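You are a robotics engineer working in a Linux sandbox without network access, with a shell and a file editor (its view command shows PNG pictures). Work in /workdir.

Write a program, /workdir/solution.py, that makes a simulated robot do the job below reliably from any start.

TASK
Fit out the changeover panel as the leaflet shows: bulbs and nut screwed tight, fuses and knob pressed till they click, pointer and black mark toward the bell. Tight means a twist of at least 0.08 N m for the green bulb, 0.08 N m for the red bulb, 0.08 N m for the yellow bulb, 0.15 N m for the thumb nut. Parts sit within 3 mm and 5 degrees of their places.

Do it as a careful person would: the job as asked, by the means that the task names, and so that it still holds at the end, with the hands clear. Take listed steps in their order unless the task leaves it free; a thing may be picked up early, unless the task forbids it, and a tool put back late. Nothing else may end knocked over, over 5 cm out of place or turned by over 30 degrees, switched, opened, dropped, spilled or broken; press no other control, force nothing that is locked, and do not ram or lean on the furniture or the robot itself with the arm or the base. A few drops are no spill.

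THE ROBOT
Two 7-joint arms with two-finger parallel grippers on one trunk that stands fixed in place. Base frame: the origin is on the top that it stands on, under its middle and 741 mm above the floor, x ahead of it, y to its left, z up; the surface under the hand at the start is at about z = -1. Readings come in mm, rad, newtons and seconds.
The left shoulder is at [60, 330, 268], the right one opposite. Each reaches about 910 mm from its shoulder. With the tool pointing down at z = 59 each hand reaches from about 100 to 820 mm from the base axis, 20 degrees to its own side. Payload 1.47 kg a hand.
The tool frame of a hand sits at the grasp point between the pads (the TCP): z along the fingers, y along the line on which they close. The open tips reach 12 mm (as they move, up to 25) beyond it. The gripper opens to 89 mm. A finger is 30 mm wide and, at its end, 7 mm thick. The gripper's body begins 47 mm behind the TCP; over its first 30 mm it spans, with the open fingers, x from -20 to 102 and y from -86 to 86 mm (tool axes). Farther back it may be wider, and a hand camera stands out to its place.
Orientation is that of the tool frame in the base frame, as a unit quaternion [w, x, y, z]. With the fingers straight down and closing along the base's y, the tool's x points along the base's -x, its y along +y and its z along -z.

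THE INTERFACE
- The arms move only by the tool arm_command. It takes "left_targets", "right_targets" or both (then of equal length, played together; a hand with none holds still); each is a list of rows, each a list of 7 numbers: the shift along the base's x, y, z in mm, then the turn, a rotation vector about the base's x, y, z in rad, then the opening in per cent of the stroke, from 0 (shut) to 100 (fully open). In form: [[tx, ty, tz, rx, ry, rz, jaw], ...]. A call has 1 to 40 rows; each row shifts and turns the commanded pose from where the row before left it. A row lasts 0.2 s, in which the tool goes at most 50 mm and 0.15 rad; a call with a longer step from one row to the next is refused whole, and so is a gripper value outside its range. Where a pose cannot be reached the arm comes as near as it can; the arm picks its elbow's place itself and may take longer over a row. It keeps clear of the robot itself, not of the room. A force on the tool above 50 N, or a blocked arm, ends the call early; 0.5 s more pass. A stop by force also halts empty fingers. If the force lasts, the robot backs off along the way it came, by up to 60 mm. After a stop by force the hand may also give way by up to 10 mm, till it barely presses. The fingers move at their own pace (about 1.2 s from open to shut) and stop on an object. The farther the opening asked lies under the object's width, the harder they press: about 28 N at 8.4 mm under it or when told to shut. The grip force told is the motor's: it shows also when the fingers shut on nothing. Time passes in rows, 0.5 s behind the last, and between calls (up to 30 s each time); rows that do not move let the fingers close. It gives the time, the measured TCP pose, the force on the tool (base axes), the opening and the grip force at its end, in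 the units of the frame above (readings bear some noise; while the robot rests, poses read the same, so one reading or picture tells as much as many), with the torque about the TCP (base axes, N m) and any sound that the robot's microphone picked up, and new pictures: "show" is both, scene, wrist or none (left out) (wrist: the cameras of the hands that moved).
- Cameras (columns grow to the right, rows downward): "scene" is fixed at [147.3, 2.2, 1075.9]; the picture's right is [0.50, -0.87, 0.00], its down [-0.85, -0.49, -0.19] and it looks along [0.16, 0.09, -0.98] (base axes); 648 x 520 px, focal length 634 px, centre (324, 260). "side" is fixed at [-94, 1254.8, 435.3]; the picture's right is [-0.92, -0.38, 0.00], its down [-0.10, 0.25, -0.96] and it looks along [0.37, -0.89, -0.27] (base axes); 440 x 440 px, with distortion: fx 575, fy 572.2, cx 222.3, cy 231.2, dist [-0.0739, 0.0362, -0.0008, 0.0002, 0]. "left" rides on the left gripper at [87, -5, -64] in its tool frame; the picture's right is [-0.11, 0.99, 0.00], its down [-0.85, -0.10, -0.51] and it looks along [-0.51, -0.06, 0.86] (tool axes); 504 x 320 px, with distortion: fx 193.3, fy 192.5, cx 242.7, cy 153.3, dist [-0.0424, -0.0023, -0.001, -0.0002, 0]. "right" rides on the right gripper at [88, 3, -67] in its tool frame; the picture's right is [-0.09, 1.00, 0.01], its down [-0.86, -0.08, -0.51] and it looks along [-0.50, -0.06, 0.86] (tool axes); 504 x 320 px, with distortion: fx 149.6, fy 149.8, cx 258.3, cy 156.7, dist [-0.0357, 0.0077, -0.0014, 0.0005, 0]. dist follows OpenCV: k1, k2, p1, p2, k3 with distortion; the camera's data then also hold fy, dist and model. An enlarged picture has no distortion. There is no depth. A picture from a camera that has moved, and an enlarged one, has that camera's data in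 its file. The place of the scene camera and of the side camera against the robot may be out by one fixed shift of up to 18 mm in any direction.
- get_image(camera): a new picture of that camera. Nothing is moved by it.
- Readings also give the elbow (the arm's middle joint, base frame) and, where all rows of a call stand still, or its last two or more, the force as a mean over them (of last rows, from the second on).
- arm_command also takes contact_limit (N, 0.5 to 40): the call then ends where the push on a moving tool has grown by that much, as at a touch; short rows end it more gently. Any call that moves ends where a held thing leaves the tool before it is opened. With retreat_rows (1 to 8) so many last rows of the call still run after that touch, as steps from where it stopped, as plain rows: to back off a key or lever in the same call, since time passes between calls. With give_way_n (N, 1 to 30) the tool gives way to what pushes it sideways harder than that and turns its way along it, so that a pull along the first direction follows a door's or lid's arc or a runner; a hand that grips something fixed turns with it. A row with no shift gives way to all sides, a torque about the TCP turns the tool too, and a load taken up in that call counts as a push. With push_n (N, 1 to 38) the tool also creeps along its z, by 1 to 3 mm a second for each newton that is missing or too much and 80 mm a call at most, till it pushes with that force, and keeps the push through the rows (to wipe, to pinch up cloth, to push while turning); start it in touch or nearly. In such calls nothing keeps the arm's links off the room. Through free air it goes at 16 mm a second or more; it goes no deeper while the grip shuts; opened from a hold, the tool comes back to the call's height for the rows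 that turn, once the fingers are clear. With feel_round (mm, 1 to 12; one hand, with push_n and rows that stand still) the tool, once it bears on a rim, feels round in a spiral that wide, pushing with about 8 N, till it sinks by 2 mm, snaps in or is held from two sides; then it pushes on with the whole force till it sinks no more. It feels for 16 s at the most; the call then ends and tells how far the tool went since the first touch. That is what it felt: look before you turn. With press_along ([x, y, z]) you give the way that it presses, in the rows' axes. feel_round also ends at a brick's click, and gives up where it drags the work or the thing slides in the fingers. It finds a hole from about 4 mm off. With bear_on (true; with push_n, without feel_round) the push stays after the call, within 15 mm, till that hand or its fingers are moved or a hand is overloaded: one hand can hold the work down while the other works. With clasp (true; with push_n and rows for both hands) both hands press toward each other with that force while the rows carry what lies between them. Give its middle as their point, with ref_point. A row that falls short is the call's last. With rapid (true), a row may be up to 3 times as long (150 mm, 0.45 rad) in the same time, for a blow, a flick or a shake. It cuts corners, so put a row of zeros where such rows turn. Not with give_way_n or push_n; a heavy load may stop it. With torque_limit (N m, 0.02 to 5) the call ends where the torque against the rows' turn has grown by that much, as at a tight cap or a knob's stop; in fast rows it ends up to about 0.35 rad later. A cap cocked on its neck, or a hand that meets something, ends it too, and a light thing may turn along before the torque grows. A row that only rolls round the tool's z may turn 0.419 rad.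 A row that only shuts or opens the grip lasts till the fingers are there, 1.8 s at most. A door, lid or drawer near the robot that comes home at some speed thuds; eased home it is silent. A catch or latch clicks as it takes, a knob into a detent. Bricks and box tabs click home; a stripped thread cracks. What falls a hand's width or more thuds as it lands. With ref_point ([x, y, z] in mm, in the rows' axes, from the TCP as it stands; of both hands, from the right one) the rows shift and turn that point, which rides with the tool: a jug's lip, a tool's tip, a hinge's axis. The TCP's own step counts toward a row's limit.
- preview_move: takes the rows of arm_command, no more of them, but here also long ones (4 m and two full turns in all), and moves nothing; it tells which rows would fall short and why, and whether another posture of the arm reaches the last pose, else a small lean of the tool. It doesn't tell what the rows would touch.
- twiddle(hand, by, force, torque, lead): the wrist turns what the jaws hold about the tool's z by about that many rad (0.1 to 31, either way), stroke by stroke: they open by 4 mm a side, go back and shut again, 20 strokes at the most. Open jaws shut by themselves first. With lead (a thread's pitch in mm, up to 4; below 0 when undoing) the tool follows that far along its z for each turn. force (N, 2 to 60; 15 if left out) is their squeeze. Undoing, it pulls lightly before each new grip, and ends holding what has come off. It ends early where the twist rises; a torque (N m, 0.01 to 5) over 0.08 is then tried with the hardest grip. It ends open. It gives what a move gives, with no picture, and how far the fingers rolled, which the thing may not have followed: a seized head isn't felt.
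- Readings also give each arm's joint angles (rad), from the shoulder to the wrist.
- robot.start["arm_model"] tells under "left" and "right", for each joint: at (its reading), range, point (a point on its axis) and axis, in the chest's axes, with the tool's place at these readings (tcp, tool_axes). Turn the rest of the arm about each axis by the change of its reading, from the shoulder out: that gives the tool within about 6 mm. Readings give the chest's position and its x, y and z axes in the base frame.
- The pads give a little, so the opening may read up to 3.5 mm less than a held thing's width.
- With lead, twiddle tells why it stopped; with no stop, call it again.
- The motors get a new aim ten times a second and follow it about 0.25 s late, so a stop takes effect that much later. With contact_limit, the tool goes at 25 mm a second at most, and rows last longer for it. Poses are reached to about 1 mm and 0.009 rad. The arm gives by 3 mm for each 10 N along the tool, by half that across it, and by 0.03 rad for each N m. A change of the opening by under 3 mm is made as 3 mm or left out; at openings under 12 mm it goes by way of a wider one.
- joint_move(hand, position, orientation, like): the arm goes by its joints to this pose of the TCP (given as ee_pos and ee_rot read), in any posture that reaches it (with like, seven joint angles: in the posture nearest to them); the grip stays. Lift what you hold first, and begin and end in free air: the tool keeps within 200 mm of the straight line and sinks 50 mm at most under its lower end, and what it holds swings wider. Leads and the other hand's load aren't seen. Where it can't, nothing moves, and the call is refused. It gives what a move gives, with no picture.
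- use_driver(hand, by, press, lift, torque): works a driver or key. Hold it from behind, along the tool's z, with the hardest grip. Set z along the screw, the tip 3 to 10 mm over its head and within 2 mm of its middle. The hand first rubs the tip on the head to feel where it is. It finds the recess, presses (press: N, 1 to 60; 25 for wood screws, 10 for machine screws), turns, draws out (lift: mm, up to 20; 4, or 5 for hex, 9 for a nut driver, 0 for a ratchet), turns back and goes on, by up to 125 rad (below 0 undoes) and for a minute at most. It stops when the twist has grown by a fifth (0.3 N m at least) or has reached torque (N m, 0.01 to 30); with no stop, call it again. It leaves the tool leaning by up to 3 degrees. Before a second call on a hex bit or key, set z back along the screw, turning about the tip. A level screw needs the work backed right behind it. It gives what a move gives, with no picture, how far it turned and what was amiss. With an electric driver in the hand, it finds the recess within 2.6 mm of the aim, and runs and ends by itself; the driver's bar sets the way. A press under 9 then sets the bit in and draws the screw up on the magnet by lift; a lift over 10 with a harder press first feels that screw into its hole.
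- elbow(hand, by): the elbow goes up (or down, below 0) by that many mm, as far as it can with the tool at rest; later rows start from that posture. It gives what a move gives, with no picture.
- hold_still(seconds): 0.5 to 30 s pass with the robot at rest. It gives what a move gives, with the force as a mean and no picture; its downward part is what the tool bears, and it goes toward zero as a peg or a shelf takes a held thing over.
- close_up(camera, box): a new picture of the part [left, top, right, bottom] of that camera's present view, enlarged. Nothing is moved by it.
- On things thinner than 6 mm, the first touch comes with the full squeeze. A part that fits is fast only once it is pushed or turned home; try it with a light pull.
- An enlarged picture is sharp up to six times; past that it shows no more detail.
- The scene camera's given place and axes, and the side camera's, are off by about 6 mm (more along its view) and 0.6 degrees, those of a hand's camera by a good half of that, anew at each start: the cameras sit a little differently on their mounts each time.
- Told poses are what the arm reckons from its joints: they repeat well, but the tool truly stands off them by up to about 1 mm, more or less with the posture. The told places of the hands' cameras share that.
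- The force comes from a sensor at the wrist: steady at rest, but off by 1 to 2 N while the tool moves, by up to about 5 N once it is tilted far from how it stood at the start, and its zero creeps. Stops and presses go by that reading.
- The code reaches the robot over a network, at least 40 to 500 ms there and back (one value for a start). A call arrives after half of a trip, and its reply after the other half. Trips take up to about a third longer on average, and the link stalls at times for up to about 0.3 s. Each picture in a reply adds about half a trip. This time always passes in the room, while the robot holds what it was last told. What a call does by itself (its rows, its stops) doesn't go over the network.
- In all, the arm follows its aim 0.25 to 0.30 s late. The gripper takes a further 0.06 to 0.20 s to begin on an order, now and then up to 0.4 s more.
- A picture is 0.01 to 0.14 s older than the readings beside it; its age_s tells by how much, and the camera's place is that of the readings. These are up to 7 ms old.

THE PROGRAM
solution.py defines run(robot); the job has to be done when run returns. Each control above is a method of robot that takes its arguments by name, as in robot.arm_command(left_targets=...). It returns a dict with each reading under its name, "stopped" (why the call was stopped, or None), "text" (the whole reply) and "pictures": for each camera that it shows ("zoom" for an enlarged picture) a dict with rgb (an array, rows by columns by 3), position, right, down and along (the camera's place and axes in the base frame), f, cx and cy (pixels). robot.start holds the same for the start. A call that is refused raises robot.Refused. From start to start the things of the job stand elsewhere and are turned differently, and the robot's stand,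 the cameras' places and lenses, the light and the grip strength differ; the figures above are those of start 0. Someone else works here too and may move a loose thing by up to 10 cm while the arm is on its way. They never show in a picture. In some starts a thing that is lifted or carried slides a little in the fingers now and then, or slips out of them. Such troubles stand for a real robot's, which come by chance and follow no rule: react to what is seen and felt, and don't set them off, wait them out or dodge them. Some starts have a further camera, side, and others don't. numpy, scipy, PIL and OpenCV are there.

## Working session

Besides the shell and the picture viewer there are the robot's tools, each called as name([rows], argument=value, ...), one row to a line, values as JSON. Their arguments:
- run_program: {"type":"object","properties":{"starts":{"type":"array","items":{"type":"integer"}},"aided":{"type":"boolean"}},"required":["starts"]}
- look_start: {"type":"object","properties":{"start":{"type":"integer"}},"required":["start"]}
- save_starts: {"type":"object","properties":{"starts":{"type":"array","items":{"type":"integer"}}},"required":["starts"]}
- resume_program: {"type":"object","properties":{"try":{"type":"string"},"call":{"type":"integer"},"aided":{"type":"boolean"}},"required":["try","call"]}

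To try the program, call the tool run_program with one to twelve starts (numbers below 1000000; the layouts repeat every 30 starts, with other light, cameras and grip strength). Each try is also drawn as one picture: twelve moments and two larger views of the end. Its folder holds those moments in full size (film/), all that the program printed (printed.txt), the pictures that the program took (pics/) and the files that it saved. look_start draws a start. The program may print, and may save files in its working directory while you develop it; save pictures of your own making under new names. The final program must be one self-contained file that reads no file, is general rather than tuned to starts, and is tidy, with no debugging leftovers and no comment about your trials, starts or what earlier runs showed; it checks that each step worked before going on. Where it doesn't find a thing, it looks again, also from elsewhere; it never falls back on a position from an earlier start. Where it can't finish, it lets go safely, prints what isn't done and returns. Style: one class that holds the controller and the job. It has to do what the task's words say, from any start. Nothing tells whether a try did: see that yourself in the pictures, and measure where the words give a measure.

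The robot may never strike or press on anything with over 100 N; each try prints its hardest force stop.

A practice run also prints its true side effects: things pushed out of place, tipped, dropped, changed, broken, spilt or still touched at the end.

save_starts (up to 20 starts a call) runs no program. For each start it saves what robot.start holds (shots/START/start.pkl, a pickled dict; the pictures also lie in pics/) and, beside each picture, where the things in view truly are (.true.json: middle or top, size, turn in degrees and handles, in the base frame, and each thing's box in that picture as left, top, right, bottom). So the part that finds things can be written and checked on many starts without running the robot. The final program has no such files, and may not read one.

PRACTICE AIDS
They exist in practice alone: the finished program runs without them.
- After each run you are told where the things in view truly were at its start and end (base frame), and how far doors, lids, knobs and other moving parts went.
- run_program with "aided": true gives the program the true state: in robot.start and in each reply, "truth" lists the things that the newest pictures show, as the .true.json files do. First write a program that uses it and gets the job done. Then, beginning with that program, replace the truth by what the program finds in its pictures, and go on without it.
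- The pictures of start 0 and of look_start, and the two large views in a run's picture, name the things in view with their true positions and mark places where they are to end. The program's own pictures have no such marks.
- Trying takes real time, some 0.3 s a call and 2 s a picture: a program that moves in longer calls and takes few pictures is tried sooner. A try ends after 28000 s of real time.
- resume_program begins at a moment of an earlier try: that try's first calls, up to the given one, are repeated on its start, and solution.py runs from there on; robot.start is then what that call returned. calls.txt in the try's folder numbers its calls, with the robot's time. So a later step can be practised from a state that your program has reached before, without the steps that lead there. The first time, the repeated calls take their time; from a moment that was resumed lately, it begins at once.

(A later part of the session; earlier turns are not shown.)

run_program(starts=[6,18,36,48,4,7,10,11,12,14])

```text
start 6: the program ran to its end; ended at 1328 s after 538 calls; force stops 0; side effects: none; picture: runs/031_start6/film.png
truly, at the start (base frame, mm): changeover panel middle [343.0, -205.0, 26.0], turned -80.0 degrees; switch cover middle [578.0, -526.0, 9.0], turned 176.0 degrees; bell gong middle [167.0, -396.0, 4.0], turned -77.0 degrees; green bulb middle [167.0, -153.0, 8.0], turned 122.0 degrees; red bulb middle [461.0, 74.0, 8.0], turned -6.0 degrees; yellow bulb middle [493.0, -154.0, 8.0], turned 31.0 degrees; porcelain fuse middle [70.0, -164.0, 5.0], turned -53.0 degrees; porcelain fuse middle [344.0, 236.0, 5.0], turned 49.0 degrees; porcelain fuse middle [126.0, 149.0, 5.0], turned -103.0 degrees; pointer knob middle [169.0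, -296.0, 4.0], turned -180.0 degrees; thumb nut middle [449.0, -478.0, 1.0], turned 15.0 degrees; leaflet middle [660.0, -141.0, 126.0], turned -81.0 degrees; bulb block middle [306.0, 27.0, 6.0], turned -82.0 degrees; grooved block middle [325.0, 118.0, 3.0], turned -74.0 degrees
truly, at the end (base frame, mm): changeover panel middle [342.0, -205.0, 26.0], turned -80.0 degrees; switch cover middle [312.0, -320.0, 31.0], turned -80.0 degrees; bell gong middle [425.0, -300.0, 38.0], turned -31.0 degrees; green bulb middle [389.0, -69.0, 57.0], turned -134.0 degrees; red bulb middle [401.0, -135.0, 57.0], turned 153.0 degrees; yellow bulb middle [413.0, -201.0, 57.0], turned 163.0 degrees; porcelain fuse middle [294.0, -223.0, 42.0], turned -80.0 degrees; porcelain fuse middle [271.0, -91.0, 42.0], turned 100.0 degrees; porcelain fuse middle [283.0, -157.0, 42.0], turned 100.0 degrees; pointer knob middle [314.0, -320.0, 57.0], turned -80.0 degrees; thumb nut middle [425.0, -300.0, 55.0], turned 104.0 degrees; tomato paste tin middle [569.0, 733.0, 51.0], turned -69.0 degrees
gong: it slipped out of the fingers
gong: it slipped out of the fingers
The panel is fitted out.

start 18: the program ran to its end; ended at 1279 s after 547 calls; force stops 0; side effects: none; picture: runs/031_start18/film.png
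truly, at the start (base frame, mm): changeover panel middle [297.0, 38.0, 27.0], turned -103.0 degrees; switch cover middle [251.0, -433.0, 10.0], turned -79.0 degrees; bell gong middle [278.0, -274.0, 5.0], turned -113.0 degrees; green bulb middle [489.0, 40.0, 9.0], turned -63.0 degrees; red bulb middle [442.0, -87.0, 9.0], turned 135.0 degrees; yellow bulb middle [512.0, 436.0, 9.0], turned 99.0 degrees; porcelain fuse middle [566.0, 378.0, 6.0], turned -19.0 degrees; porcelain fuse middle [554.0, 254.0, 6.0], turned 150.0 degrees; porcelain fuse middle [186.0, 445.0, 6.0], turned -99.0 degrees; pointer knob middle [139.0, -269.0, 5.0], turned -91.0 degrees; thumb nut middle [30.0, -117.0, 2.0], turned 148.0 degrees; leaflet middle [637.0, -25.0, 127.0], turned -104.0 degrees; bulb block middle [395.0, 242.0, 7.0], turned -102.0 degrees; grooved block middle [392.0, 374.0, 4.0], turned -138.0 degrees
truly, at the end (base frame, mm): changeover panel middle [296.0, 38.0, 27.0], turned -103.0 degrees; switch cover middle [223.0, -55.0, 32.0], turned -103.0 degrees; bell gong middle [334.0, -81.0, 40.0], turned -155.0 degrees; green bulb middle [393.0, 144.0, 58.0], turned 177.0 degrees; red bulb middle [377.0, 79.0, 58.0], turned 131.0 degrees; yellow bulb middle [362.0, 14.0, 58.0], turned -160.0 degrees; porcelain fuse middle [261.0, 106.0, 43.0], turned 77.0 degrees; porcelain fuse middle [275.0, 171.0, 43.0], turned 77.0 degrees; porcelain fuse middle [246.0, 41.0, 43.0], turned -103.0 degrees; pointer knob middle [224.0, -56.0, 58.0], turned -103.0 degrees; thumb nut middle [334.0, -81.0, 57.0], turned 128.0 degrees; broad beans tin middle [530.0, -650.0, 49.0], turned -110.0 degrees; grooved block middle [392.0, 374.0, 4.0], turned -138.0 degrees
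yellow bulb: it does not sit squarely in its place
The panel is fitted out.

start 36: the program ran to its end; ended at 995 s after 485 calls; force stops 0; side effects: none; picture: runs/031_start36/film.png
truly, at the start (base frame, mm): changeover panel middle [289.0, 192.0, 29.0], turned -80.0 degrees; switch cover middle [525.0, -129.0, 12.0], turned 176.0 degrees; bell gong middle [113.0, 1.0, 7.0], turned -77.0 degrees; green bulb middle [114.0, 243.0, 11.0], turned 122.0 degrees; red bulb middle [408.0, 471.0, 11.0], turned -6.0 degrees; yellow bulb middle [440.0, 243.0, 11.0], turned 31.0 degrees; porcelain fuse middle [16.0, 233.0, 8.0], turned -53.0 degrees; porcelain fuse middle [291.0, 632.0, 8.0], turned 49.0 degrees; porcelain fuse middle [72.0, 545.0, 8.0], turned -103.0 degrees; pointer knob middle [116.0, 100.0, 7.0], turned -180.0 degrees; thumb nut middle [396.0, -82.0, 4.0], turned 15.0 degrees; grooved block middle [272.0, 515.0, 6.0], turned -74.0 degrees; leaflet middle [607.0, 255.0, 129.0], turned -81.0 degrees; bulb block middle [252.0, 423.0, 9.0], turned -82.0 degrees; istikan tea glass middle [482.0, 739.0, 42.0], turned -65.0 degrees; blue-rimmed tea saucer middle [482.0, 739.0, 6.0], turned -77.0 degrees
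truly, at the end (base frame, mm): changeover panel middle [232.0, 140.0, 29.0], turned -98.0 degrees; switch cover middle [167.0, 39.0, 34.0], turned -98.0 degrees; bell gong middle [74.0, -1.0, 7.0], turned -86.0 degrees; green bulb middle [99.0, 259.0, 11.0], turned 130.0 degrees; red bulb middle [408.0, 471.0, 11.0], turned -6.0 degrees; yellow bulb middle [440.0, 243.0, 11.0], turned 31.0 degrees; porcelain fuse middle [191.0, 204.0, 45.0], turned -98.0 degrees; porcelain fuse middle [200.0, 271.0, 45.0], turned -98.0 degrees; porcelain fuse middle [181.0, 138.0, 45.0], turned -98.0 degrees; pointer knob middle [169.0, 40.0, 60.0], turned -98.0 degrees; thumb nut middle [396.0, -82.0, 4.0], turned 15.0 degrees; istikan tea glass middle [482.0, 739.0, 42.0], turned -65.0 degrees; grooved block middle [272.0, 515.0, 6.0], turned -74.0 degrees; blue-rimmed tea saucer middle [482.0, 739.0, 6.0], turned -77.0 degrees; bulb block middle [252.0, 423.0, 9.0], turned -82.0 degrees
gong: it does not lie as it was thought to
gong: it does not lie as it was thought to
gong: no hand can take it where it lies
gong: no hand can take it where it lies
gong: no hand can take it where it lies
gong: no hand can take it where it lies
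gong: no hand can take it where it lies
gong: no hand can take it where it lies
Not done: gong, nut, green bulb, red bulb, yellow bulb, the final check

start 48: the program ran to its end; ended at 1142 s after 474 calls; force stops 0; side effects: none; picture: runs/031_start48/film.png
truly, at the start (base frame, mm): changeover panel middle [346.0, 232.0, 31.0], turned -103.0 degrees; switch cover middle [300.0, -239.0, 13.0], turned -79.0 degrees; bell gong middle [327.0, -80.0, 8.0], turned -113.0 degrees; green bulb middle [538.0, 234.0, 12.0], turned -63.0 degrees; red bulb middle [491.0, 106.0, 12.0], turned 135.0 degrees; yellow bulb middle [561.0, 630.0, 12.0], turned 99.0 degrees; porcelain fuse middle [615.0, 572.0, 9.0], turned -19.0 degrees; porcelain fuse middle [603.0, 448.0, 9.0], turned 150.0 degrees; porcelain fuse middle [235.0, 639.0, 9.0], turned -99.0 degrees; pointer knob middle [188.0, -75.0, 9.0], turned -91.0 degrees; thumb nut middle [79.0, 77.0, 5.0], turned 148.0 degrees; bulb block middle [444.0, 436.0, 10.0], turned -102.0 degrees; grooved block middle [441.0, 568.0, 8.0], turned -138.0 degrees; leaflet middle [686.0, 168.0, 131.0], turned -104.0 degrees
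truly, at the end (base frame, mm): changeover panel middle [346.0, 231.0, 31.0], turned -103.0 degrees; switch cover middle [273.0, 138.0, 35.0], turned -103.0 degrees; bell gong middle [383.0, 112.0, 43.0], turned -80.0 degrees; green bulb middle [442.0, 337.0, 62.0], turned -151.0 degrees; red bulb middle [427.0, 272.0, 62.0], turned 127.0 degrees; yellow bulb middle [412.0, 207.0, 62.0], turned 159.0 degrees; porcelain fuse middle [295.0, 234.0, 46.0], turned -103.0 degrees; porcelain fuse middle [326.0, 364.0, 46.0], turned 77.0 degrees; porcelain fuse middle [311.0, 299.0, 46.0], turned 77.0 degrees; pointer knob middle [274.0, 137.0, 62.0], turned -103.0 degrees; thumb nut middle [384.0, 112.0, 60.0], turned 126.0 degrees; grooved block middle [441.0, 568.0, 8.0], turned -138.0 degrees; bulb block middle [444.0, 436.0, 10.0], turned -102.0 degrees
fuse: it does not lie as it was thought to
cover: it does not lie as it was thought to
The panel is fitted out.

start 4: the program ran to its end; ended at 1400 s after 666 calls; force stops 0; side effects: none; picture: runs/031_start4/film.png
truly, at the start (base frame, mm): changeover panel middle [357.0, -85.0, 23.0], turned -72.0 degrees; switch cover middle [282.0, -467.0, 5.0], turned -92.0 degrees; bell gong middle [340.0, -354.0, 0.0], turned -164.0 degrees; green bulb middle [472.0, 205.0, 4.0], turned 20.0 degrees; red bulb middle [105.0, 158.0, 4.0], turned 120.0 degrees; yellow bulb middle [157.0, -43.0, 4.0], turned -99.0 degrees; porcelain fuse middle [167.0, 306.0, 1.0], turned 21.0 degrees; porcelain fuse middle [415.0, 328.0, 1.0], turned -63.0 degrees; porcelain fuse middle [304.0, 323.0, 1.0], turned -91.0 degrees; pointer knob middle [89.0, -192.0, 1.0], turned -177.0 degrees; thumb nut middle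 [474.0, -376.0, -3.0], turned 62.0 degrees; bulb block middle [283.0, 159.0, 2.0], turned -77.0 degrees; grooved block middle [291.0, 247.0, 0.0], turned -83.0 degrees; leaflet middle [656.0, -45.0, 123.0], turned -82.0 degrees
truly, at the end (base frame, mm): changeover panel middle [357.0, -85.0, 23.0], turned -72.0 degrees; switch cover middle [343.0, -203.0, 27.0], turned -72.0 degrees; bell gong middle [340.0, -354.0, 0.0], turned -164.0 degrees; green bulb middle [472.0, 205.0, 4.0], turned 20.0 degrees; red bulb middle [105.0, 158.0, 4.0], turned 120.0 degrees; yellow bulb middle [157.0, -43.0, 4.0], turned -99.0 degrees; porcelain fuse middle [312.0, -109.0, 38.0], turned -72.0 degrees; porcelain fuse middle [291.0, -46.0, 39.0], turned 108.0 degrees; porcelain fuse middle [270.0, 18.0, 38.0], turned 108.0 degrees; pointer knob middle [89.0, -192.0, 1.0], turned -177.0 degrees; thumb nut middle [474.0, -376.0, -3.0], turned 62.0 degrees; tomato paste tin middle [551.0, 868.0, 48.0], turned -68.0 degrees; scrap tray middle [141.0, 1040.0, 1.0], turned -81.0 degrees
fuse: it does not lie as it was thought to
knob: no free way for the left arm
knob: no free way for the left arm
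knob: no free way for the left arm
knob: no free way for the left arm
knob: no free way for the left arm
knob: no free way for the left arm
knob: no free way for the left arm
knob: no free way for the left arm
Not done: knob, gong, nut, green bulb, red bulb, yellow bulb, the final check

start 7: the program ran to its end; ended at 1063 s after 436 calls; force stops 0; side effects: none; picture: runs/031_start7/film.png
truly, at the start (base frame, mm): changeover panel middle [309.0, -61.0, 26.0], turned -77.0 degrees; switch cover middle [432.0, -354.0, 9.0], turned 114.0 degrees; bell gong middle [301.0, -382.0, 4.0], turned -77.0 degrees; green bulb middle [482.0, -34.0, 8.0], turned 23.0 degrees; red bulb middle [463.0, 39.0, 8.0], turned 107.0 degrees; yellow bulb middle [87.0, 147.0, 8.0], turned 86.0 degrees; porcelain fuse middle [217.0, 331.0, 5.0], turned -90.0 degrees; porcelain fuse middle [450.0, 280.0, 5.0], turned 77.0 degrees; porcelain fuse middle [437.0, 189.0, 5.0], turned 44.0 degrees; pointer knob middle [348.0, -509.0, 4.0], turned 80.0 degrees; thumb nut middle [465.0, -259.0, 1.0], turned 127.0 degrees; bulb block middle [275.0, 161.0, 6.0], turned -77.0 degrees; leaflet middle [638.0, 44.0, 126.0], turned -79.0 degrees; grooved block middle [221.0, 256.0, 3.0], turned -70.0 degrees; istikan tea glass middle [555.0, 440.0, 39.0], turned -119.0 degrees; blue-rimmed tea saucer middle [555.0, 440.0, 3.0], turned -131.0 degrees
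truly, at the end (base frame, mm): changeover panel middle [310.0, -61.0, 26.0], turned -77.0 degrees; switch cover middle [285.0, -177.0, 31.0], turned -77.0 degrees; bell gong middle [396.0, -152.0, 39.0], turned -142.0 degrees; green bulb middle [351.0, 77.0, 57.0], turned -120.0 degrees; red bulb middle [365.0, 11.0, 58.0], turned 169.0 degrees; yellow bulb middle [380.0, -54.0, 57.0], turned -179.0 degrees; porcelain fuse middle [234.0, 50.0, 42.0], turned 103.0 degrees; porcelain fuse middle [248.0, -15.0, 42.0], turned -78.0 degrees; porcelain fuse middle [263.0, -80.0, 42.0], turned -78.0 degrees; pointer knob middle [286.0, -177.0, 57.0], turned -77.0 degrees; thumb nut middle [396.0, -152.0, 56.0], turned 103.0 degrees; tomato paste tin middle [476.0, 888.0, 51.0], turned -64.0 degrees; scrap tray middle [54.0, 1029.0, 5.0], turned -77.0 degrees
The panel is fitted out.

start 10: the program ran to its end; ended at 1116 s after 422 calls; force stops 0; side effects: none; picture: runs/031_start10/film.png
truly, at the start (base frame, mm): changeover panel middle [330.0, -192.0, 23.0], turned -94.0 degrees; switch cover middle [346.0, -488.0, 6.0], turned -166.0 degrees; bell gong middle [489.0, -263.0, 1.0], turned 142.0 degrees; green bulb middle [513.0, -68.0, 5.0], turned 100.0 degrees; red bulb middle [473.0, 229.0, 5.0], turned -17.0 degrees; yellow bulb middle [164.0, -36.0, 5.0], turned -103.0 degrees; porcelain fuse middle [592.0, 29.0, 2.0], turned 163.0 degrees; porcelain fuse middle [202.0, 173.0, 2.0], turned 121.0 degrees; porcelain fuse middle [517.0, 13.0, 2.0], turned 89.0 degrees; pointer knob middle [83.0, -453.0, 1.0], turned -35.0 degrees; thumb nut middle [326.0, -386.0, -2.0], turned -129.0 degrees; leaflet middle [647.0, -270.0,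 123.0], turned -97.0 degrees; bulb block middle [349.0, 58.0, 3.0], turned -96.0 degrees; grooved block middle [378.0, 140.0, 0.0], turned -92.0 degrees
truly, at the end (base frame, mm): changeover panel middle [330.0, -192.0, 23.0], turned -94.0 degrees; switch cover middle [272.0, -296.0, 28.0], turned -94.0 degrees; bell gong middle [385.0, -305.0, 36.0], turned 125.0 degrees; green bulb middle [409.0, -73.0, 54.0], turned -147.0 degrees; red bulb middle [404.0, -140.0, 54.0], turned 64.0 degrees; yellow bulb middle [399.0, -206.0, 54.0], turned 19.0 degrees; porcelain fuse middle [284.0, -131.0, 39.0], turned 86.0 degrees; porcelain fuse middle [279.0, -198.0, 39.0], turned 86.0 degrees; porcelain fuse middle [289.0, -64.0, 39.0], turned 86.0 degrees; pointer knob middle [273.0, -296.0, 54.0], turned -94.0 degrees; thumb nut middle [386.0, -305.0, 53.0], turned -111.0 degrees; scrap tray middle [415.0, 951.0, 2.0], turned -96.0 degrees; broad beans tin middle [573.0, -743.0, 45.0], turned -96.0 degrees
The panel is fitted out.

start 11: the program ran to its end; ended at 992 s after 418 calls; force stops 0; side effects: none; picture: runs/031_start11/film.png
truly, at the start (base frame, mm): changeover panel middle [382.0, -142.0, 32.0], turned -77.0 degrees; switch cover middle [425.0, -443.0, 14.0], turned 43.0 degrees; bell gong middle [120.0, -193.0, 9.0], turned 82.0 degrees; green bulb middle [407.0, 83.0, 13.0], turned 146.0 degrees; red bulb middle [201.0, -130.0, 13.0], turned -88.0 degrees; yellow bulb middle [467.0, 198.0, 13.0], turned -79.0 degrees; porcelain fuse middle [100.0, -66.0, 10.0], turned 23.0 degrees; porcelain fuse middle [106.0, 158.0, 10.0], turned 107.0 degrees; porcelain fuse middle [272.0, 279.0, 10.0], turned -156.0 degrees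; pointer knob middle [319.0, -520.0, 10.0], turned 41.0 degrees; thumb nut middle [214.0, -303.0, 6.0], turned -153.0 degrees; leaflet middle [650.0, -101.0, 132.0], turned -86.0 degrees; bulb block middle [314.0, 139.0, 11.0], turned -82.0 degrees; broad beans tin middle [736.0, -555.0, 53.0], turned -26.0 degrees; grooved block middle [302.0, 223.0, 9.0], turned -82.0 degrees
truly, at the end (base frame, mm): changeover panel middle [381.0, -141.0, 32.0], turned -78.0 degrees; switch cover middle [355.0, -257.0, 36.0], turned -77.0 degrees; bell gong middle [467.0, -232.0, 44.0], turned 98.0 degrees; green bulb middle [423.0, -4.0, 63.0], turned -115.0 degrees; red bulb middle [437.0, -69.0, 63.0], turned 97.0 degrees; yellow bulb middle [451.0, -135.0, 63.0], turned 139.0 degrees; porcelain fuse middle [306.0, -30.0, 47.0], turned 103.0 degrees; porcelain fuse middle [335.0, -161.0, 47.0], turned -78.0 degrees; porcelain fuse middle [320.0, -95.0, 47.0], turned 102.0 degrees; pointer knob middle [356.0, -257.0, 63.0], turned -77.0 degrees; thumb nut middle [467.0, -233.0, 61.0], turned 18.0 degrees
The panel is fitted out.

start 12: the program ran to its end; ended at 538 s after 349 calls; force stops 0; side effects: none; picture: runs/031_start12/film.png
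truly, at the start (base frame, mm): changeover panel middle [305.0, -141.0, 23.0], turned -86.0 degrees; switch cover middle [271.0, -408.0, 6.0], turned -85.0 degrees; bell gong middle [298.0, -533.0, 1.0], turned -19.0 degrees; green bulb middle [407.0, 288.0, 5.0], turned 59.0 degrees; red bulb middle [462.0, -168.0, 5.0], turned -54.0 degrees; yellow bulb middle [102.0, -131.0, 5.0], turned -25.0 degrees; porcelain fuse middle [455.0, 6.0, 2.0], turned -100.0 degrees; porcelain fuse middle [77.0, 198.0, 2.0], turned -152.0 degrees; porcelain fuse middle [182.0, 254.0, 2.0], turned -3.0 degrees; pointer knob middle [417.0, -450.0, 1.0], turned 108.0 degrees; thumb nut middle [564.0, -499.0, -2.0], turned 119.0 degrees; leaflet middle [636.0, -104.0, 123.0], turned -85.0 degrees; bulb block middle [287.0, 120.0, 3.0], turned -85.0 degrees; grooved block middle [275.0, 197.0, 0.0], turned -89.0 degrees
truly, at the end (base frame, mm): changeover panel middle [305.0, -141.0, 23.0], turned -86.0 degrees; switch cover middle [271.0, -408.0, 6.0], turned -85.0 degrees; bell gong middle [298.0, -533.0, 1.0], turned -19.0 degrees; green bulb middle [407.0, 288.0, 5.0], turned 59.0 degrees; red bulb middle [462.0, -168.0, 5.0], turned -54.0 degrees; yellow bulb middle [102.0, -131.0, 5.0], turned -25.0 degrees; porcelain fuse middle [455.0, 6.0, 2.0], turned -100.0 degrees; porcelain fuse middle [77.0, 198.0, 2.0], turned -152.0 degrees; porcelain fuse middle [182.0, 254.0, 2.0], turned -3.0 degrees; pointer knob middle [417.0, -450.0, 1.0], turned 108.0 degrees; thumb nut middle [564.0, -499.0, -2.0], turned 119.0 degrees; scrap tray middle [187.0, 1010.0, 2.0], turned -85.0 degrees; tomato paste tin middle [585.0, 812.0, 48.0], turned -72.0 degrees
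finding the panel: the hands' cameras do not find the panel
finding the panel: the hands' cameras do not find the panel
finding the panel: the hands' cameras do not find the panel
finding the panel: the hands' cameras do not find the panel
finding the panel: the hands' cameras do not find the panel
finding the panel: the hands' cameras do not find the panel
finding the panel: the hands' cameras do not find the panel
finding the panel: the hands' cameras do not find the panel
Not done: finding the panel, fuse, fuse, fuse, cover, knob, gong, nut, green bulb, red bulb, yellow bulb, the final check

start 14: the program ran to its end; ended at 1174 s after 429 calls; force stops 0; side effects: none; picture: runs/031_start14/film.png
truly, at the start (base frame, mm): changeover panel middle [280.0, -109.0, 27.0], turned 19.0 degrees; switch cover middle [168.0, -428.0, 9.0], turned 20.0 degrees; bell gong middle [367.0, -387.0, 4.0], turned 176.0 degrees; green bulb middle [472.0, 148.0, 8.0], turned 132.0 degrees; red bulb middle [359.0, 143.0, 8.0], turned 105.0 degrees; yellow bulb middle [327.0, 298.0, 8.0], turned -159.0 degrees; porcelain fuse middle [180.0, 258.0, 5.0], turned -105.0 degrees; porcelain fuse middle [105.0, 90.0, 5.0], turned -95.0 degrees; porcelain fuse middle [400.0, 220.0, 5.0], turned 164.0 degrees; pointer knob middle [478.0, -466.0, 5.0], turned -33.0 degrees; thumb nut middle [259.0, -378.0, 1.0], turned -81.0 degrees; leaflet middle [603.0, -110.0, 127.0], turned -82.0 degrees; bulb block middle [272.0, 75.0, 6.0], turned -73.0 degrees; grooved block middle [238.0, 184.0, 4.0], turned -75.0 degrees
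truly, at the end (base frame, mm): changeover panel middle [279.0, -108.0, 27.0], turned 19.0 degrees; switch cover middle [397.0, -119.0, 31.0], turned 19.0 degrees; bell gong middle [360.0, -12.0, 39.0], turned -122.0 degrees; green bulb middle [138.0, -83.0, 58.0], turned -123.0 degrees; red bulb middle [201.0, -61.0, 58.0], turned -84.0 degrees; yellow bulb middle [265.0, -39.0, 58.0], turned -78.0 degrees; porcelain fuse middle [178.0, -197.0, 42.0], turned 19.0 degrees; porcelain fuse middle [304.0, -152.0, 42.0], turned 19.0 degrees; porcelain fuse middle [241.0, -174.0, 42.0], turned 19.0 degrees; pointer knob middle [397.0, -118.0, 58.0], turned 19.0 degrees; thumb nut middle [360.0, -12.0, 56.0], turned -144.0 degrees; tomato paste tin middle [535.0, 794.0, 52.0], turned -105.0 degrees; scrap tray middle [94.0, 964.0, 5.0], turned -80.0 degrees
The panel is fitted out.
```

```bash
cd /workdir && ls runs | tail -15 && cat dev/sl.sh && dev/sl.sh 031_start12 200 | head -60
```

```text
025_start6
026_start2
026_start6
030_start2
030_start6
031_start10
031_start11
031_start12
031_start14
031_start18
031_start36
031_start4
031_start48
031_start6
031_start7
#!/bin/bash
# short log
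cat /workdir/runs/$1/log.txt | sed -E "s/ +> (arm_command|joint_move) (left|right) (\{[^}]*\}) \[[^]]*, ([-0-9.]+)\] F (\[[^]]*\]) T \[[^]]*\] w ([0-9.]+) [0-9.]+/ > \3 z\4 F\5 w\6/; s/  +/ /g; s/'//g; s/; the commanded pose is now the measured one//" | grep -v "contact_limit.*\[\]$\|\] found \|^ \[\|\] calib\|\] leaflet\|\] tin\|\] tea" | cut -c1-${2:-190}
[0 c0] SAVED 0
[13 c14] tall leaflet 0.50 0.64 [603.02 -81.52 1. ] -84.41
[70 c45] SETBACK finding the panel the hands cameras do not find the panel 
[70 c45] SAVED 45
[79 c57] tall leaflet 0.50 0.64 [603.03 -81.51 1. ] -84.41
[136 c88] SETBACK finding the panel the hands cameras do not find the panel 
[136 c88] SAVED 88
[145 c100] tall leaflet 0.50 0.64 [603.03 -81.51 1. ] -84.41
[202 c131] SETBACK finding the panel the hands cameras do not find the panel 
[202 c131] SAVED 131
[211 c143] tall leaflet 0.50 0.64 [603.02 -81.52 1. ] -84.41
[267 c174] SETBACK finding the panel the hands cameras do not find the panel 
[267 c174] SAVED 174
[276 c186] tall leaflet 0.50 0.64 [603.02 -81.53 1. ] -84.41
[333 c217] SETBACK finding the panel the hands cameras do not find the panel 
[333 c217] SAVED 217
[341 c229] tall leaflet 0.50 0.64 [603.03 -81.51 1. ] -84.41
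[398 c260] SETBACK finding the panel the hands cameras do not find the panel 
[398 c260] SAVED 260
[406 c272] tall leaflet 0.50 0.64 [603.02 -81.51 1. ] -84.41
[463 c303] SETBACK finding the panel the hands cameras do not find the panel 
[463 c303] SAVED 303
[472 c315] tall leaflet 0.50 0.64 [603.03 -81.52 1. ] -84.41
[529 c346] SETBACK finding the panel the hands cameras do not find the panel 
[529 c346] SAVED 346
[538 c349] END real 527.11 cpu 66.32 /workdir/runs/031_start12
```

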